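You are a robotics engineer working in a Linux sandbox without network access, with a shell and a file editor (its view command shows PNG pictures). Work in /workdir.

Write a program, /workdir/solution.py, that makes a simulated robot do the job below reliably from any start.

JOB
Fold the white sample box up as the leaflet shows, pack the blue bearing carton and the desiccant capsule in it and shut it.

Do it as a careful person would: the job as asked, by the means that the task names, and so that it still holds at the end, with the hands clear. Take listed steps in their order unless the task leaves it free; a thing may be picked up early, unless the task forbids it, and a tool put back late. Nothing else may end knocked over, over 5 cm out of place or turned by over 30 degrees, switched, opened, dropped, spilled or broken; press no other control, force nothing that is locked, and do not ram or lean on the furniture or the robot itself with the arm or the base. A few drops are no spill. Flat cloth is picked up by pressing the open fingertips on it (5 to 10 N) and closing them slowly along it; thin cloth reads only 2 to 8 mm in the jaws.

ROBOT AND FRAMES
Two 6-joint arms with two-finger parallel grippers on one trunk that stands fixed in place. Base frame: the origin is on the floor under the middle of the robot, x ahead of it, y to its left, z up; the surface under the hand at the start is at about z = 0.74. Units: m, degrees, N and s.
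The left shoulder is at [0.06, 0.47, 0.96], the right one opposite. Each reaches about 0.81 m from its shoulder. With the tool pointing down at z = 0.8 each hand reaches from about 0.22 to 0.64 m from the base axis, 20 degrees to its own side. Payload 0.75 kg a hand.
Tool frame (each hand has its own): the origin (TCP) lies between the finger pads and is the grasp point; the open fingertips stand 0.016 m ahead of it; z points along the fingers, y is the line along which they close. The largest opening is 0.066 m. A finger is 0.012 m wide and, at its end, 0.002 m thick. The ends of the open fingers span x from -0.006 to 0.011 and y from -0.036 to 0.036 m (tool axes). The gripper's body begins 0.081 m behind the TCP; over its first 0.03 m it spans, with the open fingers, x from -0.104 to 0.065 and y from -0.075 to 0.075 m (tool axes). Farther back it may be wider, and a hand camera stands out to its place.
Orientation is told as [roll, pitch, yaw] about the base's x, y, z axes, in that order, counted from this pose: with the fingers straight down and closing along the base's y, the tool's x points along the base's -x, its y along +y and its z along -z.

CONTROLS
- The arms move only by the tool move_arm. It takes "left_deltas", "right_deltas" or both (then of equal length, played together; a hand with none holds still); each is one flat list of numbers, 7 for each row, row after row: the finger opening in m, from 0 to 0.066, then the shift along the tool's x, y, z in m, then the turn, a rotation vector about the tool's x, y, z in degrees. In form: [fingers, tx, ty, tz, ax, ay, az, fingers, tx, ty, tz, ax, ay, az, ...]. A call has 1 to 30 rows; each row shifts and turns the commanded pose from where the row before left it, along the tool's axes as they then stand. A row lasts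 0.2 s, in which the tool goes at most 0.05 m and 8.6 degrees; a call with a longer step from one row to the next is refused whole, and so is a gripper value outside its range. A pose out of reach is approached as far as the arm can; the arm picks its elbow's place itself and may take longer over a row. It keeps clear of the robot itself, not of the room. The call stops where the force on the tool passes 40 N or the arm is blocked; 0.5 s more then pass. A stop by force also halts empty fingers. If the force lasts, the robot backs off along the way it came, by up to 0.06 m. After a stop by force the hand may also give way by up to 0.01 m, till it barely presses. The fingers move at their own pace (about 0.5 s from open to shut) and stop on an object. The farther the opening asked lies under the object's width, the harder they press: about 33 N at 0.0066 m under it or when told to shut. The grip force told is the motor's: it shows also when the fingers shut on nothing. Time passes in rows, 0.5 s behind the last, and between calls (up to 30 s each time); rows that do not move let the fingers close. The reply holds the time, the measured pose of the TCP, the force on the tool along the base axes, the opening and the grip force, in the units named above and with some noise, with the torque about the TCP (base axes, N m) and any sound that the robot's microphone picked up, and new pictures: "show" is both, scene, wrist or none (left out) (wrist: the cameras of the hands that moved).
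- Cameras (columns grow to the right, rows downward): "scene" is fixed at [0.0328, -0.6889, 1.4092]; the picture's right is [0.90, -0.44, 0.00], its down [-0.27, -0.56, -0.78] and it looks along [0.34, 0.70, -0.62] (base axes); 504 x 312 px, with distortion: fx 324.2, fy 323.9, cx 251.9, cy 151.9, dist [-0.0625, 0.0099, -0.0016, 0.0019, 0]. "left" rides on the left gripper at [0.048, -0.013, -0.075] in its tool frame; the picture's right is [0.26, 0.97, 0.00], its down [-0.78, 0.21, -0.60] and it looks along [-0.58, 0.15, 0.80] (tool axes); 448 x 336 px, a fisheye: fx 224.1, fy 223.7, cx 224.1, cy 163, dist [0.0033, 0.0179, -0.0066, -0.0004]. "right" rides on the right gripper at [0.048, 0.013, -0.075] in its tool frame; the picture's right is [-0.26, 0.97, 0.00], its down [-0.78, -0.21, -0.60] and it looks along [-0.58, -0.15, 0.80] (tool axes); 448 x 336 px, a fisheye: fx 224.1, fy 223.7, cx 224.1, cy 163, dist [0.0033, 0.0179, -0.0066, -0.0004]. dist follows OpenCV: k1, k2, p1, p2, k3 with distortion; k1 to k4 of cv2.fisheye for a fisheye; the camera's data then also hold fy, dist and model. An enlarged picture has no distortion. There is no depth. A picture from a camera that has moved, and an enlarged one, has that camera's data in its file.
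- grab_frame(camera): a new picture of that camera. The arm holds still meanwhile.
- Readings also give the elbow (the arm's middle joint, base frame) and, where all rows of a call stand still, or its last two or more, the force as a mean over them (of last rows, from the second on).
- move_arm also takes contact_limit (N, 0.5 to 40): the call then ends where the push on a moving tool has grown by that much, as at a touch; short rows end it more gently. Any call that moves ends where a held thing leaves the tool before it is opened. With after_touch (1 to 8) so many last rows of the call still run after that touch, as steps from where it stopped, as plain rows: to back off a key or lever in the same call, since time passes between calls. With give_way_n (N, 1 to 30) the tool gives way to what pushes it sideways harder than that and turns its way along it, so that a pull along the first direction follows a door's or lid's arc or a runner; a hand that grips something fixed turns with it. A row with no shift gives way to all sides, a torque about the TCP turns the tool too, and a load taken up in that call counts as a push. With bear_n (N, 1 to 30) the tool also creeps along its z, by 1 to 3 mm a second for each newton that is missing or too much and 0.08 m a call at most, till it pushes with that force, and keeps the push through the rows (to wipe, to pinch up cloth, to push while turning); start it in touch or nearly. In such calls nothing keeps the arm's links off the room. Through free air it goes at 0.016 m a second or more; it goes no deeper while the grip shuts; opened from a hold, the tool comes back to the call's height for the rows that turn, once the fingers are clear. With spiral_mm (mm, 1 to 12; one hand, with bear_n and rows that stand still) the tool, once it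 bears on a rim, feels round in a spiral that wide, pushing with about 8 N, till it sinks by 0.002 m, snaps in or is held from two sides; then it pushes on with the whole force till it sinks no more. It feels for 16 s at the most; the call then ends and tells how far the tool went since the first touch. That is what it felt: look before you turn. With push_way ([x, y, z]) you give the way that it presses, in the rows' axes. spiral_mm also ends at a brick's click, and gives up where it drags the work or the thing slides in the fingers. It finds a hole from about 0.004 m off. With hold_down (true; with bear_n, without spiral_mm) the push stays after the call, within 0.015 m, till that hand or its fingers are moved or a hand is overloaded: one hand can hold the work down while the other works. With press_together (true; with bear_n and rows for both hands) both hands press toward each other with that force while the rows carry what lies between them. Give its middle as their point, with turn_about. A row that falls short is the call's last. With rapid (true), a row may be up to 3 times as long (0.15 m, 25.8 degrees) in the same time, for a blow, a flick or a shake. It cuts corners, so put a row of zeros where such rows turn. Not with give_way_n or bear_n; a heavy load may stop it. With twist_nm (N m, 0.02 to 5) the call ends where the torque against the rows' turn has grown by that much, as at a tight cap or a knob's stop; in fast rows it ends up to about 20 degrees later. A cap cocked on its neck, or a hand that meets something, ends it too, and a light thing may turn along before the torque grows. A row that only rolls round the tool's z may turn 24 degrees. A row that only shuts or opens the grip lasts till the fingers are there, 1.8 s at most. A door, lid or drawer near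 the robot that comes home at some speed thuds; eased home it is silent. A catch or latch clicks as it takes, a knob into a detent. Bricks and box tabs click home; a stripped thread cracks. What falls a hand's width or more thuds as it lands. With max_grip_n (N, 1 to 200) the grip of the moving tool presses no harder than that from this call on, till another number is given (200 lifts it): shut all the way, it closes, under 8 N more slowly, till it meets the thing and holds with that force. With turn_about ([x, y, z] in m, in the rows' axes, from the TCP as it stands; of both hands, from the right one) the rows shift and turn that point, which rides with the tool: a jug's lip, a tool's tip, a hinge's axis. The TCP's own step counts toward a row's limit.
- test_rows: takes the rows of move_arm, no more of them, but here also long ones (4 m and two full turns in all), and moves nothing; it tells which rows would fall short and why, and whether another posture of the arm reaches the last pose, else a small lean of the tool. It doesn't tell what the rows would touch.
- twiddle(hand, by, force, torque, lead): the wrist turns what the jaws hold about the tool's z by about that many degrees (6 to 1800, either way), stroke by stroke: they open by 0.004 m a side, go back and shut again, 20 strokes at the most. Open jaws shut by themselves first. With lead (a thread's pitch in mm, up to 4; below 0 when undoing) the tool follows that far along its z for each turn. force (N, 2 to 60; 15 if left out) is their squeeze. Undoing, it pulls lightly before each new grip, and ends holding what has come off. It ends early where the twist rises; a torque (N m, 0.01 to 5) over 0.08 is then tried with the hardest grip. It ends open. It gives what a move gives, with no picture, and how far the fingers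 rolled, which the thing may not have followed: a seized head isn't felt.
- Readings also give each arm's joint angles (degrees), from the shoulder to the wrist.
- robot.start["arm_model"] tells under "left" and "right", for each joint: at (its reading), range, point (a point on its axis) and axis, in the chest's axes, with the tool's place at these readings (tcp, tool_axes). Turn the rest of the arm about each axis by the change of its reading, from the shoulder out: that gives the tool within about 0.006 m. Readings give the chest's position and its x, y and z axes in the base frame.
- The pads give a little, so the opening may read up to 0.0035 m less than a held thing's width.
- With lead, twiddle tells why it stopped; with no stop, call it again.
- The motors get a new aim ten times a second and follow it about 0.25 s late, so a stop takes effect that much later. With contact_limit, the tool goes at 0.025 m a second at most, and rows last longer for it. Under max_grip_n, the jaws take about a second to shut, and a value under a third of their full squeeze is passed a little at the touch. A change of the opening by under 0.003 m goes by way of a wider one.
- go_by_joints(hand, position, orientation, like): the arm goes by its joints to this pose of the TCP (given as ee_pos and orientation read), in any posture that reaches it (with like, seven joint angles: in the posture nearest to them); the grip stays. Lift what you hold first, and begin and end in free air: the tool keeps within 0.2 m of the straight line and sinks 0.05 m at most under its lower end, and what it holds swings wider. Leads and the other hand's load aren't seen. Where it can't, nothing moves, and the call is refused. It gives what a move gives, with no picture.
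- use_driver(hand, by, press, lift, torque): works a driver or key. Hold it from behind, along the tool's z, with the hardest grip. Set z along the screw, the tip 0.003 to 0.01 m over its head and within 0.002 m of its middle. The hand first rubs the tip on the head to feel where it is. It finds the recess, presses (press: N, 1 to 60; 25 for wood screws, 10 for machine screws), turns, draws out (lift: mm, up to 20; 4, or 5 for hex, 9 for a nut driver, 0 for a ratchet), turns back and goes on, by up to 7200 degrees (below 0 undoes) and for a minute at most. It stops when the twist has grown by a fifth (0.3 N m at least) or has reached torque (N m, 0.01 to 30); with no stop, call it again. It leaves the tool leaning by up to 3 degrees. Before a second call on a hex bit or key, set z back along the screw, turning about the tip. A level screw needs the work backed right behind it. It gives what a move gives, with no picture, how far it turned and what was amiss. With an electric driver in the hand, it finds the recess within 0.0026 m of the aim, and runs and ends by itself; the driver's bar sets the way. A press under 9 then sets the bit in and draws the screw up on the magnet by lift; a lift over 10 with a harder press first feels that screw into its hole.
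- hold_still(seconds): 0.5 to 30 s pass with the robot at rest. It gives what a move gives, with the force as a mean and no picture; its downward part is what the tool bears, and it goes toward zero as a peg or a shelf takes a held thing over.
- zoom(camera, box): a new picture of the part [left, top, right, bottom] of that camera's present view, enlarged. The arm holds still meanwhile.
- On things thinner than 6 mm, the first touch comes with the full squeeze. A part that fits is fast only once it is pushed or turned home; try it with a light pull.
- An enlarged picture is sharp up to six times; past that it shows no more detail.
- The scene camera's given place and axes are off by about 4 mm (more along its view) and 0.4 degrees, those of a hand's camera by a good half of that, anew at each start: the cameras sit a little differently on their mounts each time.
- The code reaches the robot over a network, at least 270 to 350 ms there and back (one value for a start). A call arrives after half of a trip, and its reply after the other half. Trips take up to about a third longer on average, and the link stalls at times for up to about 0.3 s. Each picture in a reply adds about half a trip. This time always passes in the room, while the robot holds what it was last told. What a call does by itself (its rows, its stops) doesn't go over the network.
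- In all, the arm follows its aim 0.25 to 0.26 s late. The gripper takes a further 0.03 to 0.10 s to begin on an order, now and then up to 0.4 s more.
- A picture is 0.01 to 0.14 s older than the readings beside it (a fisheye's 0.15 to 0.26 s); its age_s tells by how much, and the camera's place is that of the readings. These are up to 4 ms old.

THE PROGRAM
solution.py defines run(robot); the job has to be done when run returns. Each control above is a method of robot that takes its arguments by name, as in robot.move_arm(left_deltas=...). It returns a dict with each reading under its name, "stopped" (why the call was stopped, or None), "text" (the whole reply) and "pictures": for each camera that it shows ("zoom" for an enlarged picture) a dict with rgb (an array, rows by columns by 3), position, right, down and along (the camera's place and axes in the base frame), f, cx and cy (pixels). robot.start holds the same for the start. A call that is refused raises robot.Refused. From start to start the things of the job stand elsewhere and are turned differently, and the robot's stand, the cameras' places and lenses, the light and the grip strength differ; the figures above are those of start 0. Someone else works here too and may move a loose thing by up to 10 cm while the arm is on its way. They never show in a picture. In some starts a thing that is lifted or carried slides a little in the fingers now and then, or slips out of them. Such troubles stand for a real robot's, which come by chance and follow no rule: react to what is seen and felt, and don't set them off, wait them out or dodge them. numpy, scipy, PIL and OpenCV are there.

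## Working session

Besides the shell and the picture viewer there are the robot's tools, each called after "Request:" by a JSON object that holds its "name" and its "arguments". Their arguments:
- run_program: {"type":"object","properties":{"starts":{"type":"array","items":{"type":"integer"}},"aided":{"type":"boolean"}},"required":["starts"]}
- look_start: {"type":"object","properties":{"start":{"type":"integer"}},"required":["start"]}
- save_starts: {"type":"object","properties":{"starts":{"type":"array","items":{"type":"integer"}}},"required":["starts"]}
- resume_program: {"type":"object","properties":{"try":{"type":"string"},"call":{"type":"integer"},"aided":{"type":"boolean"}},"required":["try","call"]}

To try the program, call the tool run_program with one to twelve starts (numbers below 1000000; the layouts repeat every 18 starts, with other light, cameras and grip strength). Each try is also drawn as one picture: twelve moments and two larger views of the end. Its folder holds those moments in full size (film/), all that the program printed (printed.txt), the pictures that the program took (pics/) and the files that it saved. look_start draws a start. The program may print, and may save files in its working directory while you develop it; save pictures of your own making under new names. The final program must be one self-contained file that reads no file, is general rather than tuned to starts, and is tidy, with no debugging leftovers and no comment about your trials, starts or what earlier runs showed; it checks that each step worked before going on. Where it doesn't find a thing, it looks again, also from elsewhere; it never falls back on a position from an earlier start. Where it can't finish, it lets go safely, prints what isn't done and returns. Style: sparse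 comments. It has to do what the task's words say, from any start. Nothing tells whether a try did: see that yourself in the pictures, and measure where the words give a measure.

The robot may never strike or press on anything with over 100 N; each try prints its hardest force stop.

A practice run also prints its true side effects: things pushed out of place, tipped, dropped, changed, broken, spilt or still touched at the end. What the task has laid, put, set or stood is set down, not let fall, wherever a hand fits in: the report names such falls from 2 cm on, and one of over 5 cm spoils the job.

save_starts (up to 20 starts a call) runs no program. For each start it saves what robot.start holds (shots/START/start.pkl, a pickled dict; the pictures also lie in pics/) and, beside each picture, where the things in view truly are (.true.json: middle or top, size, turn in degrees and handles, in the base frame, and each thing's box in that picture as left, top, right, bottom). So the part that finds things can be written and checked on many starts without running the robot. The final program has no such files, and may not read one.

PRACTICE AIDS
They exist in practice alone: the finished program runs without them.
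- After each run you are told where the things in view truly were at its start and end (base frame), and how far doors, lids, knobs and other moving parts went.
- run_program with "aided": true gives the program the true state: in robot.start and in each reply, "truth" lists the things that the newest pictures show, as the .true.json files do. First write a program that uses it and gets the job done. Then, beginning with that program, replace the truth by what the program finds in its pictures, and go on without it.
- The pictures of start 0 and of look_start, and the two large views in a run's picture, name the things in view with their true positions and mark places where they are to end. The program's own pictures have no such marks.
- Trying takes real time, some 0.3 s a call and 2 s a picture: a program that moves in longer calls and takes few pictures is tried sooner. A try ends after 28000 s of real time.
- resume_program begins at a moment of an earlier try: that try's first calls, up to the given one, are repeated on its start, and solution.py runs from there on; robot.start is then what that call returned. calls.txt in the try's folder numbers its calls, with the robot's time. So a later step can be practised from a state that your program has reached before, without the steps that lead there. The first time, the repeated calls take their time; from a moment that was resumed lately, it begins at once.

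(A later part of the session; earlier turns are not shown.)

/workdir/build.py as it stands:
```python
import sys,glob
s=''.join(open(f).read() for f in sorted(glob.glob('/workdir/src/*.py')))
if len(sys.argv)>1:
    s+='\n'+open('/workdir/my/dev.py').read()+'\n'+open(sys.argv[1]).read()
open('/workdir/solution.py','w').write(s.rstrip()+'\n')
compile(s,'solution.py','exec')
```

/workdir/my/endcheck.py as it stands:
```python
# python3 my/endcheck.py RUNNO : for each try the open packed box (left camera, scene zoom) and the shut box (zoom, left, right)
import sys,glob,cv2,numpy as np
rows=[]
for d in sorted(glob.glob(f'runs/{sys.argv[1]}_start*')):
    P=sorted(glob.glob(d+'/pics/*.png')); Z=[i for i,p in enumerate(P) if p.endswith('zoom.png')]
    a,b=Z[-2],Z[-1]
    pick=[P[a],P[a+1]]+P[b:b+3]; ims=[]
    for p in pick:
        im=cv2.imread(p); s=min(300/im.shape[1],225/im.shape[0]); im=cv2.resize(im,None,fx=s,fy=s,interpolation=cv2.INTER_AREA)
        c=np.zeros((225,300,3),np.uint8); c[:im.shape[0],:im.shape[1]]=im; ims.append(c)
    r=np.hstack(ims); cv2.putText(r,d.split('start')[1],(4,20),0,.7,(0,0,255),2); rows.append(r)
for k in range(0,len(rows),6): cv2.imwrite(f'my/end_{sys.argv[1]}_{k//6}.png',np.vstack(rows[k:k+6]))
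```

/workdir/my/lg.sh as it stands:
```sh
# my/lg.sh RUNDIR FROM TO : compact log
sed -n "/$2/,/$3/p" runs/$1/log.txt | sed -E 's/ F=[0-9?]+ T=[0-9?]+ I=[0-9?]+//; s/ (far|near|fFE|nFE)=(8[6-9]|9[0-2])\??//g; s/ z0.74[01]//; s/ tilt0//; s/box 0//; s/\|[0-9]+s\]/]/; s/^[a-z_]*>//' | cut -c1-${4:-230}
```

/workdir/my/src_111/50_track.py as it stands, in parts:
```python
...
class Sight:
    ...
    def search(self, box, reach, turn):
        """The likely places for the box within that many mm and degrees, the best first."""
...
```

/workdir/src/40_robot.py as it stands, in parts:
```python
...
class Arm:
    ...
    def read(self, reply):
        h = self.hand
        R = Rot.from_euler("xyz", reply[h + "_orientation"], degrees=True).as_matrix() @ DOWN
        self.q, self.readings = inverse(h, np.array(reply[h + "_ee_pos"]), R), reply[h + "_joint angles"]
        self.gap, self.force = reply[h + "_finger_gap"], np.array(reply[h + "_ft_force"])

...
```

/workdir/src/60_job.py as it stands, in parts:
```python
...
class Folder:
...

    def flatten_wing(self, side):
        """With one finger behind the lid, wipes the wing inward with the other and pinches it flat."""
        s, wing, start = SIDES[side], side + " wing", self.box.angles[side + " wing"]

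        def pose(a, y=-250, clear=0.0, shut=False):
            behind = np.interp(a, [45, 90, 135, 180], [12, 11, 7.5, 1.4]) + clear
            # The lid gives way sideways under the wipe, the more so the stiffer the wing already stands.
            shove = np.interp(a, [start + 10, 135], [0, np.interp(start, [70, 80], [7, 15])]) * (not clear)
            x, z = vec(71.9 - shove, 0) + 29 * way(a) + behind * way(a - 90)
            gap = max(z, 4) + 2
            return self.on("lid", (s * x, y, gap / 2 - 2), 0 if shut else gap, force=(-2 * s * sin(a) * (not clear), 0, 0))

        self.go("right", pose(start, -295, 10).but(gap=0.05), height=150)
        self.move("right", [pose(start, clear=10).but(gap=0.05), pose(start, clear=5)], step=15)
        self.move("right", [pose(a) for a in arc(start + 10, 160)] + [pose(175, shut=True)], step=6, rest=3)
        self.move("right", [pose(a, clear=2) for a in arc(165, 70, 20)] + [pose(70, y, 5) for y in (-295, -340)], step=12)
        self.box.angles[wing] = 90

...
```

Request:
{"name": "run_program", "arguments": {"starts": [3015,3021,3011], "aided": true}}

```text
start 3015: the program ran to its end; ended at 1068 s after 410 calls; force stops 0; side effects: none; picture: runs/113_start3015/film.png
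truly, at the start (base frame, m): white sample box middle [0.366, -0.135, 0.741], turned 160.0 degrees; blue bearing carton middle [0.373, 0.156, 0.75], turned 111.0 degrees; white sample box inside top [0.365, -0.137, 0.743], turned 160.0 degrees; desiccant capsule middle [0.474, 0.181, 0.75], turned -137.0 degrees; white sample box right side middle [0.271, -0.1, 0.741], turned to -0.0 degrees (shut 90.0, open 0.0); white sample box back wall middle [0.329, -0.235, 0.741], turned to -0.0 degrees (shut 90.0, open 0.0); white sample box right back ear middle [0.235, -0.2, 0.741], turned to 0.0 degrees (shut 90.0, open 0.0); white sample box front wall middle [0.402, -0.035, 0.741], turned to -0.0 degrees (shut 90.0, open 0.0); white sample box left side middle [0.461, -0.17, 0.741], turned to -0.0 degrees (shut 90.0, open 0.0); white sample box right front ear middle [0.308, 0.0, 0.741], turned to -0.0 degrees (shut 90.0, open 0.0); white sample box wall top middle [0.412, -0.009, 0.741], turned to -0.0 degrees (shut 90.0, open 0.0); white sample box inner wall middle [0.421, 0.017, 0.741], turned to 0.0 degrees (shut 90.0, open 0.0); white sample box left back ear middle [0.424, -0.269, 0.741], turned to 0.0 degrees (shut 90.0, open 0.0); white sample box left front ear middle [0.498, -0.069, 0.741], turned to -0.0 degrees (shut 90.0, open 0.0); white sample box lid middle [0.295, -0.33, 0.741], turned to 0.0 degrees (shut 90.0, open 0.0); white sample box right lid wing middle [0.208, -0.302, 0.741], turned to 0.0 degrees (shut 90.0, open 0.0)
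truly, at the end (base frame, m): white sample box middle [0.363, -0.078, 0.741], turned -179.0 degrees; white sample box inside top [0.363, -0.079, 0.743], turned -179.0 degrees; white sample box back wall middle [0.365, -0.16, 0.766], turned to 87.4 degrees (shut 90.0, open 0.0); white sample box lid middle [0.363, -0.085, 0.79], turned to 92.6 degrees (shut 90.0, open 0.0); white sample box right lid wing middle [0.291, -0.083, 0.772], turned to 91.6 degrees (shut 90.0, open 0.0); white sample box right side middle [0.286, -0.079, 0.766], turned to 89.2 degrees (shut 90.0, open 0.0); white sample box left side middle [0.44, -0.076, 0.766], turned to 89.2 degrees (shut 90.0, open 0.0); white sample box wall top middle [0.361, 0.001, 0.791], turned to 87.6 degrees (shut 90.0, open 0.0); white sample box lid flap middle [0.361, -0.007, 0.77], turned to 87.0 degrees (shut 90.0, open 0.0); white sample box right front ear middle [0.314, 0.0, 0.766], turned to 89.6 degrees (shut 90.0, open 0.0); white sample box inner wall middle [0.361, -0.003, 0.767], turned to 91.6 degrees (shut 90.0, open 0.0); white sample box front wall middle [0.361, 0.004, 0.766], turned to 89.4 degrees (shut 90.0, open 0.0); leaflet middle [0.647, -0.087, 0.873], turned -86.0 degrees
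truly, parts that move: white sample box right side turns from 90 (shut) to 0 (open) degrees: -0 at the start, -0 to 153.2 on the way, 89.2 at the end; white sample box back wall turns from 90 (shut) to 0 (open) degrees: -0 at the start, -0.2 to 90.5 on the way, 87.4 at the end; white sample box right back ear turns from 90 (shut) to 0 (open) degrees: 0 at the start, -48.8 to 171.3 on the way, 89.4 at the end; white sample box front wall turns from 90 (shut) to 0 (open) degrees: -0 at the start, -0.1 to 90.5 on the way, 89.4 at the end; white sample box left side turns from 90 (shut) to 0 (open) degrees: -0 at the start, -0 to 149.1 on the way, 89.2 at the end; white sample box right front ear turns from 90 (shut) to 0 (open) degrees: -0 at the start, -48.8 to 171.9 on the way, 89.6 at the end; white sample box wall top turns from 90 (shut) to 0 (open) degrees: -0 at the start, -0.5 to 96.4 on the way, 87.6 at the end; white sample box inner wall turns from 90 (shut) to 0 (open) degrees: 0 at the start, -0.7 to 109.9 on the way, 91.6 at the end
   ## heard click, click
DONE

start 3021: the program ran to its end; ended at 1089 s after 420 calls; force stops 0; side effects: none; picture: runs/113_start3021/film.png
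truly, at the start (base frame, m): white sample box middle [0.328, -0.04, 0.741], turned 143.0 degrees; blue bearing carton middle [0.45, 0.221, 0.75], turned 174.0 degrees; white sample box inside top [0.327, -0.042, 0.743], turned 143.0 degrees; desiccant capsule middle [0.543, 0.084, 0.75], turned -35.0 degrees; white sample box right front ear middle [0.312, 0.106, 0.741], turned to -0.0 degrees (shut 90.0, open 0.0); white sample box inner wall middle [0.425, 0.089, 0.741], turned to -0.0 degrees (shut 90.0, open 0.0); white sample box wall top middle [0.409, 0.067, 0.741], turned to -0.0 degrees (shut 90.0, open 0.0); white sample box front wall middle [0.392, 0.044, 0.741], turned to -0.0 degrees (shut 90.0, open 0.0); white sample box left side middle [0.408, -0.101, 0.741], turned to -0.0 degrees (shut 90.0, open 0.0); white sample box back wall middle [0.264, -0.125, 0.741], turned to -0.0 degrees (shut 90.0, open 0.0); white sample box left back ear middle [0.344, -0.186, 0.741], turned to 0.0 degrees (shut 90.0, open 0.0); white sample box right side middle [0.247, 0.021, 0.741], turned to 0.0 degrees (shut 90.0, open 0.0); white sample box left front ear middle [0.473, -0.016, 0.741], turned to -0.0 degrees (shut 90.0, open 0.0); white sample box right back ear middle [0.183, -0.064, 0.741], turned to 0.0 degrees (shut 90.0, open 0.0); white sample box lid middle [0.203, -0.206, 0.741], turned to -0.0 degrees (shut 90.0, open 0.0); white sample box left lid wing middle [0.273, -0.263, 0.741], turned to 0.0 degrees (shut 90.0, open 0.0)
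truly, at the end (base frame, m): white sample box middle [0.354, -0.08, 0.741], turned 179.0 degrees; white sample box inside top [0.354, -0.081, 0.743], turned 179.0 degrees; white sample box back wall middle [0.353, -0.162, 0.766], turned to 87.4 degrees (shut 90.0, open 0.0); white sample box lid middle [0.354, -0.087, 0.79], turned to 92.8 degrees (shut 90.0, open 0.0); white sample box right lid wing middle [0.282, -0.083, 0.771], turned to 90.9 degrees (shut 90.0, open 0.0); white sample box right side middle [0.277, -0.079, 0.766], turned to 89.4 degrees (shut 90.0, open 0.0); white sample box left side middle [0.431, -0.08, 0.766], turned to 89.4 degrees (shut 90.0, open 0.0); white sample box wall top middle [0.355, -0.001, 0.79], turned to 91.2 degrees (shut 90.0, open 0.0); white sample box lid flap middle [0.355, -0.009, 0.77], turned to 86.8 degrees (shut 90.0, open 0.0); white sample box right front ear middle [0.307, -0.001, 0.766], turned to 89.6 degrees (shut 90.0, open 0.0); white sample box inner wall middle [0.355, -0.005, 0.766], turned to 88.0 degrees (shut 90.0, open 0.0); white sample box front wall middle [0.355, 0.002, 0.766], turned to 89.4 degrees (shut 90.0, open 0.0); leaflet middle [0.652, -0.201, 0.873], turned -98.0 degrees
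truly, parts that move: white sample box right front ear turns from 90 (shut) to 0 (open) degrees: -0 at the start, -76.3 to 172 on the way, 89.6 at the end; white sample box inner wall turns from 90 (shut) to 0 (open) degrees: -0 at the start, -0 to 108.9 on the way, 88 at the end; white sample box wall top turns from 90 (shut) to 0 (open) degrees: -0 at the start, -0.5 to 98.6 on the way, 91.2 at the end; white sample box front wall turns from 90 (shut) to 0 (open) degrees: -0 at the start, -0.3 to 91.2 on the way, 89.4 at the end; white sample box left side turns from 90 (shut) to 0 (open) degrees: -0 at the start, -0 to 150 on the way, 89.4 at the end; white sample box back wall turns from 90 (shut) to 0 (open) degrees: -0 at the start, -0 to 90.5 on the way, 87.4 at the end; white sample box left back ear turns from 90 (shut) to 0 (open) degrees: 0 at the start, -38.4 to 169.9 on the way, 89.4 at the end; white sample box right side turns from 90 (shut) to 0 (open) degrees: 0 at the start, -0.1 to 160.6 on the way, 89.4 at the end
   ## heard click, click
DONE

start 3011: the program ran to its end; ended at 1081 s after 406 calls; force stops 0; side effects: none; picture: runs/113_start3011/film.png
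truly, at the start (base frame, m): white sample box middle [0.361, -0.112, 0.741], turned 150.0 degrees; blue bearing carton middle [0.315, 0.097, 0.75], turned -123.0 degrees; white sample box inside top [0.36, -0.113, 0.743], turned 150.0 degrees; desiccant capsule middle [0.471, 0.118, 0.75], turned 140.0 degrees; white sample box back wall middle [0.308, -0.204, 0.741], turned to -0.0 degrees (shut 90.0, open 0.0); white sample box right side middle [0.273, -0.061, 0.741], turned to -0.0 degrees (shut 90.0, open 0.0); white sample box right back ear middle [0.22, -0.153, 0.741], turned to 0.0 degrees (shut 90.0, open 0.0); white sample box right front ear middle [0.326, 0.032, 0.741], turned to -0.0 degrees (shut 90.0, open 0.0); white sample box left side middle [0.448, -0.162, 0.741], turned to -0.0 degrees (shut 90.0, open 0.0); white sample box front wall middle [0.413, -0.019, 0.741], turned to -0.0 degrees (shut 90.0, open 0.0); white sample box left back ear middle [0.396, -0.254, 0.741], turned to 0.0 degrees (shut 90.0, open 0.0); white sample box wall top middle [0.427, 0.005, 0.741], turned to -0.0 degrees (shut 90.0, open 0.0); white sample box inner wall middle [0.441, 0.029, 0.741], turned to 0.0 degrees (shut 90.0, open 0.0); white sample box lid middle [0.258, -0.292, 0.741], turned to 0.0 degrees (shut 90.0, open 0.0); white sample box left front ear middle [0.502, -0.069, 0.741], turned to -0.0 degrees (shut 90.0, open 0.0); white sample box right lid wing middle [0.177, -0.249, 0.741], turned to 0.0 degrees (shut 90.0, open 0.0)
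truly, at the end (base frame, m): white sample box middle [0.358, -0.076, 0.741], turned -179.0 degrees; white sample box inside top [0.358, -0.078, 0.743], turned -179.0 degrees; white sample box right back ear middle [0.31, -0.155, 0.766], turned to 89.4 degrees (shut 90.0, open 0.0); white sample box back wall middle [0.359, -0.159, 0.766], turned to 87.4 degrees (shut 90.0, open 0.0); white sample box lid middle [0.358, -0.083, 0.79], turned to 92.6 degrees (shut 90.0, open 0.0); white sample box right lid wing middle [0.287, -0.081, 0.771], turned to 91.9 degrees (shut 90.0, open 0.0); white sample box right side middle [0.281, -0.077, 0.766], turned to 89.2 degrees (shut 90.0, open 0.0); white sample box left side middle [0.435, -0.075, 0.766], turned to 89.2 degrees (shut 90.0, open 0.0); white sample box wall top middle [0.357, 0.002, 0.791], turned to 88.1 degrees (shut 90.0, open 0.0); white sample box lid flap middle [0.357, -0.006, 0.77], turned to 87.0 degrees (shut 90.0, open 0.0); white sample box right front ear middle [0.309, 0.002, 0.766], turned to 89.6 degrees (shut 90.0, open 0.0); white sample box front wall middle [0.357, 0.006, 0.766], turned to 89.4 degrees (shut 90.0, open 0.0); white sample box inner wall middle [0.357, -0.001, 0.767], turned to 91.1 degrees (shut 90.0, open 0.0); leaflet middle [0.723, -0.201, 0.873], turned -89.0 degrees
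truly, parts that move: white sample box back wall turns from 90 (shut) to 0 (open) degrees: -0 at the start, -0 to 90.5 on the way, 87.4 at the end; white sample box right side turns from 90 (shut) to 0 (open) degrees: -0 at the start, -0 to 160.1 on the way, 89.2 at the end; white sample box right back ear turns from 90 (shut) to 0 (open) degrees: 0 at the start, -74 to 170.5 on the way, 89.4 at the end; white sample box right front ear turns from 90 (shut) to 0 (open) degrees: -0 at the start, -74 to 170.8 on the way, 89.6 at the end; white sample box left side turns from 90 (shut) to 0 (open) degrees: -0 at the start, -0 to 149.4 on the way, 89.2 at the end; white sample box front wall turns from 90 (shut) to 0 (open) degrees: -0 at the start, -0.1 to 90.8 on the way, 89.4 at the end; white sample box left back ear turns from 90 (shut) to 0 (open) degrees: 0 at the start, -36.1 to 166.5 on the way, 89.4 at the end; white sample box wall top turns from 90 (shut) to 0 (open) degrees: -0 at the start, -0.5 to 96.9 on the way, 88.1 at the end
   ## heard click, click
DONE
```

```bash
cd /workdir; for r in 113_start3015 113_start3021 113_start3011; do echo == $r; grep -h -A3 "flatten_wing \[" runs/$r/log.txt | grep "flatten_wing\|\^err" | sed -E 's/ F=[0-9?]+ T=[0-9?]+ I=[0-9?]+//; s/ (far|near|fFE|nFE|fBE|nBE|Fl)=-?[0-9]+\??//g; s/ z0.74[01]//; s/ tilt0//; s/box 0//; s/\|[0-9]+s\]/]/; s/^[a-z_]*>//; s/flatten_wing/fw/' | cut -c1-160; done; cat > my/t44.py <<'E'
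import re,glob,collections
C=collections.Counter(); odd=[]
for f in sorted(glob.glob('runs/1[01]*/log.txt')):
    L=[l for l in open(f) if 'flatten_wing [' in l]
    if L: C[len(L)//3]+=1
    if len(L)>6: odd.append((f[5:-8],[(re.findall(r'[fn]W=\d+',l),re.search(r'z[\d.]+ (-?[\d.]+)',l)[1]) for l in L[1::3]]))
print(C)
for o in odd: print(o)
E
python3 my/t44.py
```

```text
== 113_start3015
fw [323] .359 -0.074 0.0 B=30? L=9 fW=71 |l [-3 24 4] e[-1 1 1] g66 F[-1 -0 24] |r*[ 96 -210 108] e[-1 0 -2] g24 F[11 -1 -6] 
fw [324] .352 -0.079 -5.1 B=30? L=9 fW=172 |l [-7 22 4] e[-5 -1 1] g66 F[-1 -0 25] |r*[ 42 -222 104] e[ 7 -6 2] g5 F[ 4 -1 1] 
fw [325] .352 -0.079 -5.1 B=30 L=9? fW=93 |l [-7 22 4] e[-5 -1 1] g66 F[-1 -0 24] |r*[ 99 -281 165] e[2 0 0] g24 F[ 1 1 -8] 
^err -0 -0 0  q0.40
fw [348] .356 -0.075 0.0 B=30? L=9 fW=93? nW=66 |l [-2 23 4] e[-1 2 1] g66 F[-1 0 24] |r*[ -97 -210 111] e[1 0 1] g22 F[-6 -1 3] 
fw [349] .359 -0.073 1.7 B=30? L=12 fW=93? nW=172 |l [-0 25 4] e[1 3 1] g66 F[ 1 0 24] |r*[ -39 -214 102] e[-3 1 -2] g6 F[-11 -1  4] 
fw [350] .359 -0.073 1.7 B=29 L=12? fW=93? nW=92 |l [-0 25 4] e[1 3 1] g66 F[-0 -0 24] |r*[ -95 -280 169] e[ 2 -0 2] g24 F[ 1 1 -7] 
^err 1 -1 -0  q0.34
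== 113_start3021
fw [318] .351 -0.077 -1.7 B=28 L=9 fW=69 |l [ 0 22 4] e[-0 2 1] g66 F[ 0 -1 24] |r*[ 98 -216 103] e[-0 -1 -1] g22 F[11 0 -7] 
fw [319] .345 -0.081 -6.3 B=30 L=8 fW=172 |l [-4 20 4] e[-4 -0 1] g66 F[ 0 -1 24] |r*[ 42 -225 100] e[ 6 -5 2] g4 F[ 6 -2 4] 
fw [320] .345 -0.081 -6.3 B=27 L=11 fW=93 |l [-4 20 4] e[-4 -0 1] g66 F[-1 0 24] |r*[ 96 -286 157] e[-1 0 -1] g24 F[-1 0 -8] 
^err -2 1 0  q0.44
fw [343] .353 -0.078 -0.6 B=29 L=8 fW=93? nW=67 |l [-1 23 4] e[0 2 1] g65 F[-2 1 26] |r*[ -98 -215 105] e[1 0 2] g21 F[-6 -1 4] 
fw [344] .355 -0.078 0.6 B=29? L=11 fW=93 nW=172 |l [ 1 23 4] e[2 2 1] g66 F[-1 1 23] |r*[ -41 -219  96] e[-4 1 -1] g6 F[-11 -1  4] 
fw [345] .346 -0.084 -5.7 B=14 L=30 fW=93? nW=105 |l [-5 20 4] e[-4 -1 1] g66 F[ 6 -8 2] |r*[ -93 -221 112] e[ 4 66 -46] g23 F[-5 -5 7] stopped in row 9 (right 
fw [348] .349 -0.076 -5.8 B=24 L=13 fW=93? nW=92 |l*[-4 21 4] e[-3 -0 1] g66 F[ 2 -5 20] |r*[ -95 -241 127] e[ 2 -0 2] g23 F[-1 1 -9] 
fw [349] .349 -0.076 -5.8 B=25 L=13 fW=93? nW=92 |l [-4 21 4] e[-3 -0 1] g66 F[ 1 -4 21] |r*[ -96 -287 159] e[ 1 -0 1] g23 F[-1 3 -8] 
^err -2 2 -0  q0.41
== 113_start3011
fw [319] .353 -0.071 -0.6 B=30 L=9 fW=70 |l [-3 23 5] e[-1 0 2] g66 F[-0 -0 25] |r*[ 97 -212 108] e[-0 -1 -1] g24 F[10 -1 -4] 
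fw [320] .349 -0.074 -4.0 B=30 L=11 fW=168 |l [-6 21 5] e[-4 -1 2] g66 F[ 0 0 26] |r*[ 43 -220 104] e[ 7 -3 2] g7 F[ 6 -0 3] 
fw [321] .349 -0.074 -4.0 B=29 L=12 fW=90 |l [-6 21 5] e[-4 -1 2] g66 F[ 0 0 26] |r*[ 98 -282 163] e[ 1 -1 -1] g25 F[ 0 0 -7] 
^err -2 -0 0  q0.47
fw [344] .355 -0.078 -1.7 B=30 L=8 fW=90 nW=66 |l [-5 24 4] e[-2 0 1] g66 F[ 1 -1 24] |r*[ -98 -213 105] e[ 1 0 -0] g22 F[-6 -1 3] 
fw [345] .359 -0.077 1.1 B=26 L=12 fW=90 nW=172 |l [-1 25 5] e[1 2 2] g66 F[-1 1 24] |r*[ -39 -217  98] e[-3 1 -2] g5 F[-11 -2  4] 
fw [346] .359 -0.077 1.1 B=28 L=11 fW=90 nW=93 |l [-1 25 5] e[1 1 2] g66 F[-1 2 23] |r*[ -96 -284 164] e[ 1 -1 2] g23 F[-1 1 -7] 
^err -1 0 0  q0.39
Counter({2: 32, 5: 3, 3: 2, 6: 1, 4: 1})
('100_start513', [(['fW=133'], '-2.3'), (['fW=77'], '-6.9'), (['fW=77'], '-6.9'), (['fW=84'], '-8.0'), (['fW=172'], '-2.9'), (['fW=92', 'nW=172'], '0.6')])
('100_start537', [(['fW=172'], '-4.5'), (['fW=92', 'nW=159'], '-0.6'), (['fW=91', 'nW=171'], '0.6')])
('106_start2023', [(['fW=158'], '-1.7'), (['fW=101'], '-5.8'), (['fW=136'], '-4.6'), (['fW=141'], '-5.7'), (['fW=84', 'nW=172'], '2.3')])
('107_start2023', [(['fW=172'], '-2.3'), (['fW=92'], '2.9'), (['fW=92', 'nW=122'], '-1.1')])
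('107_start2028', [(['fW=172', 'nW=1'], '-4.6'), (['fW=92', 'nW=172'], '0.0'), (['fW=92', 'nW=172'], '0.0'), (['fW=92', 'nW=159'], '8.0')])
('107_start2032', [(['fW=172', 'nW=1'], '-3.4'), (['fW=92', 'nW=172'], '0.0'), (['fW=92', 'nW=172'], '0.0'), (['fW=92', 'nW=172'], '0.0'), (['fW=92', 'nW=172'], '-0.5')])
('108_start2038', [(['fW=138'], '-2.9'), (['fW=93'], '-4.0'), (['fW=93', 'nW=92'], '-1.7')])
('108_start2048', [(['fW=172'], '-4.5'), (['fW=92', 'nW=143'], '1.7'), (['fW=92', 'nW=82'], '8.5'), (['fW=92', 'nW=82'], '8.6'), (['fW=92', 'nW=82'], '9.7'), (['fW=92', 'nW=82'], '8.6')])
('110_start2066', [(['fW=172'], '-3.5'), (['fW=92', 'nW=142'], '3.5'), (['fW=92', 'nW=92'], '4.6')])
('110_start2069', [(['fW=172', 'nW=1'], '-4.6'), (['fW=93', 'nW=146'], '1.1'), (['fW=93', 'nW=95'], '1.7')])
('113_start3021', [(['fW=172'], '-6.3'), (['fW=93', 'nW=172'], '0.6'), (['fW=93', 'nW=92'], '-5.8')])
```

```bash
cd /workdir && cp my/solution_111.py solution.py && python3 build.py && diff my/solution_111.py solution.py; wc -l solution.py; grep -n "open(\|/workdir\|truth\|pickle" solution.py
```

```text
481a482,486
> def lowest(pose):
>     """The height over the table of the hand's lowest point, the fingers aside."""
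>     return (np.vstack(BODY + [LENS]) * MM - TIP).dot(pose.R[2]).min() + pose.p[2] - TABLE
> 
> 
634a640,641
>                 if lowest(pose) < -0.003:
>                     raise Trouble(f"the {h} hand would strike the table")
1401c1408
<         self.move("right", [pose(a, clear=2) for a in arc(165, 70, 20)] + [pose(70, -295, 5)], step=12)
---
>         self.move("right", [pose(a, clear=2) for a in arc(165, 70, 20)] + [pose(70, y, 5) for y in (-295, -340)], step=12)
1908c1915
<     def back_up(self):
---
>     def back_up(self, least=30):
1913c1920
<         self.bend("raise the back wall", ["back", "lid"], 30, lambda: (self.hold_floor("left"), self.raise_back()))
---
>         self.bend("raise the back wall", ["back", "lid"], least, lambda: (self.hold_floor("left"), self.raise_back()))
1915a1923,1927
>         def ready():
>             self.bring(0.353)
>             self.back_up(24)
>             self.hold_floor("left")
> 
1919,1923c1931,1933
<             self.bend(f"fold the {side} wing", wing, 50,
<                       lambda: (self.bring(0.353), self.hold_floor("left"), self.fold_wing(side)), also=lid)
<             self.bend(f"fold the {side} wing in", wing, 87,
<                       lambda: (self.bring(0.353), self.hold_floor("left"), self.flatten_wing(side)), 81, also=lid)
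<         self.bend("fold the flap", ["flap"], 42, lambda: (self.hold_floor("left"), self.fold_flap()), also=lid)
---
>             self.bend(f"fold the {side} wing", wing, 50, lambda: (ready(), self.fold_wing(side)), also=lid)
>             self.bend(f"fold the {side} wing in", wing, 87, lambda: (ready(), self.flatten_wing(side)), 81, 6, also=lid)
>         self.bend("fold the flap", ["flap"], 42, lambda: (ready(), self.fold_flap()), also=lid)
1998 solution.py
```

```bash
cd /workdir && python3 my/endcheck.py 112; ls -la my/end_112*
```

```text
-rw-r--r-- 1 agent agent 2496466 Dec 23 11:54 my/end_112_0.png
-rw-r--r-- 1 agent agent 2548064 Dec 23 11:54 my/end_112_1.png
```

```bash
cd /workdir && cp solution.py my/solution_114.py && rm -rf my/src_114 && cp -r src my/src_114 && python3 -c "import ast;ast.parse(open('solution.py').read())"
```

```text
(no output)
```

Request:
{"name": "run_program", "arguments": {"starts": [4014,4016,4019,4021,4023,4025,4027,4029,4030,4031], "aided": false}}

```text
start 4014: the program ran to its end; ended at 1067 s after 410 calls; force stops 0; side effects: none; picture: runs/114_start4014/film.png
truly, at the start (base frame, m): white sample box middle [0.343, -0.057, 0.741], turned 166.0 degrees; blue bearing carton middle [0.365, 0.347, 0.75], turned 60.0 degrees; white sample box inside top [0.343, -0.059, 0.743], turned 166.0 degrees; desiccant capsule middle [0.341, 0.203, 0.75], turned 69.0 degrees; white sample box right side middle [0.245, -0.033, 0.741], turned to -0.0 degrees (shut 90.0, open 0.0); white sample box right front ear middle [0.271, 0.071, 0.741], turned to -0.0 degrees (shut 90.0, open 0.0); white sample box front wall middle [0.369, 0.046, 0.741], turned to -0.0 degrees (shut 90.0, open 0.0); white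 sample box wall top middle [0.376, 0.073, 0.741], turned to -0.0 degrees (shut 90.0, open 0.0); white sample box right back ear middle [0.219, -0.135, 0.741], turned to 0.0 degrees (shut 90.0, open 0.0); white sample box inner wall middle [0.383, 0.099, 0.741], turned to 0.0 degrees (shut 90.0, open 0.0); white sample box back wall middle [0.317, -0.161, 0.741], turned to -0.0 degrees (shut 90.0, open 0.0); white sample box left side middle [0.441, -0.082, 0.741], turned to -0.0 degrees (shut 90.0, open 0.0); white sample box left front ear middle [0.467, 0.022, 0.741], turned to -0.0 degrees (shut 90.0, open 0.0); white sample box left back ear middle [0.415, -0.185, 0.741], turned to 0.0 degrees (shut 90.0, open 0.0); white sample box right lid wing middle [0.204, -0.239, 0.741], turned to 0.0 degrees (shut 90.0, open 0.0); white sample box lid middle [0.293, -0.259, 0.741], turned to 0.0 degrees (shut 90.0, open 0.0)
truly, at the end (base frame, m): white sample box middle [0.361, -0.076, 0.741], turned -179.0 degrees; white sample box inside top [0.361, -0.078, 0.743], turned -179.0 degrees; white sample box back wall middle [0.362, -0.159, 0.766], turned to 87.4 degrees (shut 90.0, open 0.0); white sample box lid middle [0.361, -0.083, 0.79], turned to 92.7 degrees (shut 90.0, open 0.0); white sample box right lid wing middle [0.289, -0.081, 0.771], turned to 90.7 degrees (shut 90.0, open 0.0); white sample box right side middle [0.284, -0.077, 0.766], turned to 89.3 degrees (shut 90.0, open 0.0); white sample box left side middle [0.438, -0.075, 0.766], turned to 89.3 degrees (shut 90.0, open 0.0); white sample box wall top middle [0.36, 0.002, 0.791], turned to 89.8 degrees (shut 90.0, open 0.0); leaflet middle [0.604, -0.22, 0.873], turned -100.0 degrees; white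 sample box right front ear middle [0.312, 0.002, 0.766], turned to 89.6 degrees (shut 90.0, open 0.0); white sample box lid flap middle [0.36, -0.006, 0.77], turned to 86.9 degrees (shut 90.0, open 0.0); white sample box front wall middle [0.36, 0.006, 0.766], turned to 89.4 degrees (shut 90.0, open 0.0); white sample box inner wall middle [0.36, -0.002, 0.766], turned to 89.4 degrees (shut 90.0, open 0.0)
truly, parts that move: white sample box right side turns from 90 (shut) to 0 (open) degrees: -0 at the start, -0.1 to 160.8 on the way, 89.3 at the end; white sample box right front ear turns from 90 (shut) to 0 (open) degrees: -0 at the start, -76.9 to 171.7 on the way, 89.6 at the end; white sample box front wall turns from 90 (shut) to 0 (open) degrees: -0 at the start, -0.2 to 90.5 on the way, 89.4 at the end; white sample box wall top turns from 90 (shut) to 0 (open) degrees: -0 at the start, -0.4 to 102.1 on the way, 89.8 at the end; white sample box right back ear turns from 90 (shut) to 0 (open) degrees: 0 at the start, -76.9 to 171 on the way, 89.4 at the end; white sample box inner wall turns from 90 (shut) to 0 (open) degrees: 0 at the start, 0 to 109.2 on the way, 89.4 at the end; white sample box back wall turns from 90 (shut) to 0 (open) degrees: -0 at the start, -0 to 90.5 on the way, 87.4 at the end; white sample box left side turns from 90 (shut) to 0 (open) degrees: -0 at the start, -0 to 149.3 on the way, 89.3 at the end
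The box is folded, packed and shut.

start 4016: the program ran to its end; ended at 1137 s after 445 calls; force stops 0; side effects: none; picture: runs/114_start4016/film.png
truly, at the start (base frame, m): white sample box middle [0.443, -0.219, 0.741], turned -149.0 degrees; blue bearing carton middle [0.44, 0.159, 0.75], turned 68.0 degrees; white sample box inside top [0.443, -0.221, 0.743], turned -149.0 degrees; desiccant capsule middle [0.557, 0.073, 0.75], turned -76.0 degrees; white sample box right side middle [0.356, -0.272, 0.741], turned to -0.0 degrees (shut 90.0, open 0.0); white sample box right back ear middle [0.412, -0.362, 0.741], turned to 0.0 degrees (shut 90.0, open 0.0); white sample box right front ear middle [0.3, -0.18, 0.741], turned to -0.0 degrees (shut 90.0, open 0.0); white sample box back wall middle [0.498, -0.31, 0.741], turned to -0.0 degrees (shut 90.0, open 0.0); white sample box front wall middle [0.387, -0.129, 0.741], turned to -0.0 degrees (shut 90.0, open 0.0); white sample box wall top middle [0.372, -0.105, 0.741], turned to -0.0 degrees (shut 90.0, open 0.0); white sample box inner wall middle [0.358, -0.081, 0.741], turned to 0.0 degrees (shut 90.0, open 0.0); white sample box left side middle [0.529, -0.166, 0.741], turned to -0.0 degrees (shut 90.0, open 0.0); white sample box right lid wing middle [0.475, -0.446, 0.741], turned to 0.0 degrees (shut 90.0, open 0.0); white sample box left back ear middle [0.584, -0.257, 0.741], turned to 0.0 degrees (shut 90.0, open 0.0); white sample box left front ear middle [0.473, -0.075, 0.741], turned to -0.0 degrees (shut 90.0, open 0.0); white sample box lid middle [0.551, -0.396, 0.741], turned to 0.0 degrees (shut 90.0, open 0.0)
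truly, at the end (base frame, m): white sample box middle [0.356, -0.077, 0.741], turned -178.0 degrees; white sample box inside top [0.356, -0.079, 0.743], turned -178.0 degrees; white sample box back wall middle [0.358, -0.16, 0.766], turned to 87.4 degrees (shut 90.0, open 0.0); white sample box lid middle [0.356, -0.084, 0.79], turned to 92.8 degrees (shut 90.0, open 0.0); white sample box right lid wing middle [0.284, -0.083, 0.771], turned to 89.6 degrees (shut 90.0, open 0.0); white sample box right side middle [0.279, -0.08, 0.766], turned to 89.3 degrees (shut 90.0, open 0.0); white sample box left side middle [0.433, -0.075, 0.766], turned to 89.3 degrees (shut 90.0, open 0.0); white sample box wall top middle [0.354, 0.001, 0.791], turned to 89.1 degrees (shut 90.0, open 0.0); white sample box lid flap middle [0.354, -0.007, 0.77], turned to 86.8 degrees (shut 90.0, open 0.0); white sample box right front ear middle [0.306, 0.0, 0.766], turned to 89.6 degrees (shut 90.0, open 0.0); white sample box front wall middle [0.354, 0.004, 0.766], turned to 89.4 degrees (shut 90.0, open 0.0); white sample box inner wall middle [0.354, -0.003, 0.766], turned to 90.1 degrees (shut 90.0, open 0.0)
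truly, parts that move: white sample box right side turns from 90 (shut) to 0 (open) degrees: -0 at the start, -0.1 to 160.7 on the way, 89.3 at the end; white sample box right back ear turns from 90 (shut) to 0 (open) degrees: 0 at the start, -76.5 to 170.5 on the way, 89.4 at the end; white sample box right front ear turns from 90 (shut) to 0 (open) degrees: -0 at the start, -76.5 to 171 on the way, 89.6 at the end; white sample box back wall turns from 90 (shut) to 0 (open) degrees: -0 at the start, -0.5 to 90.5 on the way, 87.4 at the end; white sample box front wall turns from 90 (shut) to 0 (open) degrees: -0 at the start, -0.2 to 90.8 on the way, 89.4 at the end; white sample box wall top turns from 90 (shut) to 0 (open) degrees: -0 at the start, -0.5 to 98 on the way, 89.1 at the end; white sample box inner wall turns from 90 (shut) to 0 (open) degrees: 0 at the start, 0 to 109.4 on the way, 90.1 at the end; white sample box left side turns from 90 (shut) to 0 (open) degrees: -0 at the start, -0.1 to 147.7 on the way, 89.3 at the end
trying to fold the near front ear: the left hand fell short
trying to fold the near front ear: the left hand fell short
The box is folded, packed and shut.

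start 4019: the program ran to its end; ended at 1354 s after 514 calls; force stops 0; side effects: none; picture: runs/114_start4019/film.png
truly, at the start (base frame, m): white sample box middle [0.361, -0.112, 0.741], turned 150.0 degrees; blue bearing carton middle [0.315, 0.097, 0.75], turned -123.0 degrees; white sample box inside top [0.36, -0.113, 0.743], turned 150.0 degrees; desiccant capsule middle [0.471, 0.118, 0.75], turned 140.0 degrees; white sample box left side middle [0.448, -0.162, 0.741], turned to -0.0 degrees (shut 90.0, open 0.0); white sample box back wall middle [0.308, -0.204, 0.741], turned to -0.0 degrees (shut 90.0, open 0.0); white sample box left back ear middle [0.396, -0.254, 0.741], turned to 0.0 degrees (shut 90.0, open 0.0); white sample box right side middle [0.273, -0.061, 0.741], turned to -0.0 degrees (shut 90.0, open 0.0); white sample box front wall middle [0.413, -0.019, 0.741], turned to -0.0 degrees (shut 90.0, open 0.0); white sample box left front ear middle [0.502, -0.069, 0.741], turned to -0.0 degrees (shut 90.0, open 0.0); white sample box right back ear middle [0.22, -0.153, 0.741], turned to 0.0 degrees (shut 90.0, open 0.0); white sample box right front ear middle [0.326, 0.032, 0.741], turned to -0.0 degrees (shut 90.0, open 0.0); white sample box lid middle [0.258, -0.292, 0.741], turned to 0.0 degrees (shut 90.0, open 0.0); white sample box wall top middle [0.427, 0.005, 0.741], turned to -0.0 degrees (shut 90.0, open 0.0); white sample box left lid wing middle [0.335, -0.339, 0.741], turned to 0.0 degrees (shut 90.0, open 0.0); white sample box inner wall middle [0.441, 0.029, 0.741], turned to 0.0 degrees (shut 90.0, open 0.0)
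truly, at the end (base frame, m): white sample box middle [0.359, -0.076, 0.741], turned -179.0 degrees; white sample box inside top [0.359, -0.078, 0.743], turned -179.0 degrees; white sample box back wall middle [0.36, -0.159, 0.766], turned to 87.4 degrees (shut 90.0, open 0.0); white sample box lid middle [0.359, -0.083, 0.79], turned to 92.7 degrees (shut 90.0, open 0.0); white sample box right lid wing middle [0.287, -0.081, 0.771], turned to 91.5 degrees (shut 90.0, open 0.0); white sample box right side middle [0.282, -0.077, 0.766], turned to 89.2 degrees (shut 90.0, open 0.0); white sample box left side middle [0.436, -0.076, 0.766], turned to 89.2 degrees (shut 90.0, open 0.0); white sample box wall top middle [0.358, 0.002, 0.791], turned to 87.7 degrees (shut 90.0, open 0.0); white sample box lid flap middle [0.358, -0.006, 0.77], turned to 86.9 degrees (shut 90.0, open 0.0); white sample box right front ear middle [0.31, 0.002, 0.766], turned to 89.6 degrees (shut 90.0, open 0.0); white sample box front wall middle [0.358, 0.006, 0.766], turned to 89.4 degrees (shut 90.0, open 0.0); white sample box inner wall middle [0.358, -0.002, 0.767], turned to 91.5 degrees (shut 90.0, open 0.0); leaflet middle [0.723, -0.201, 0.873], turned -89.0 degrees
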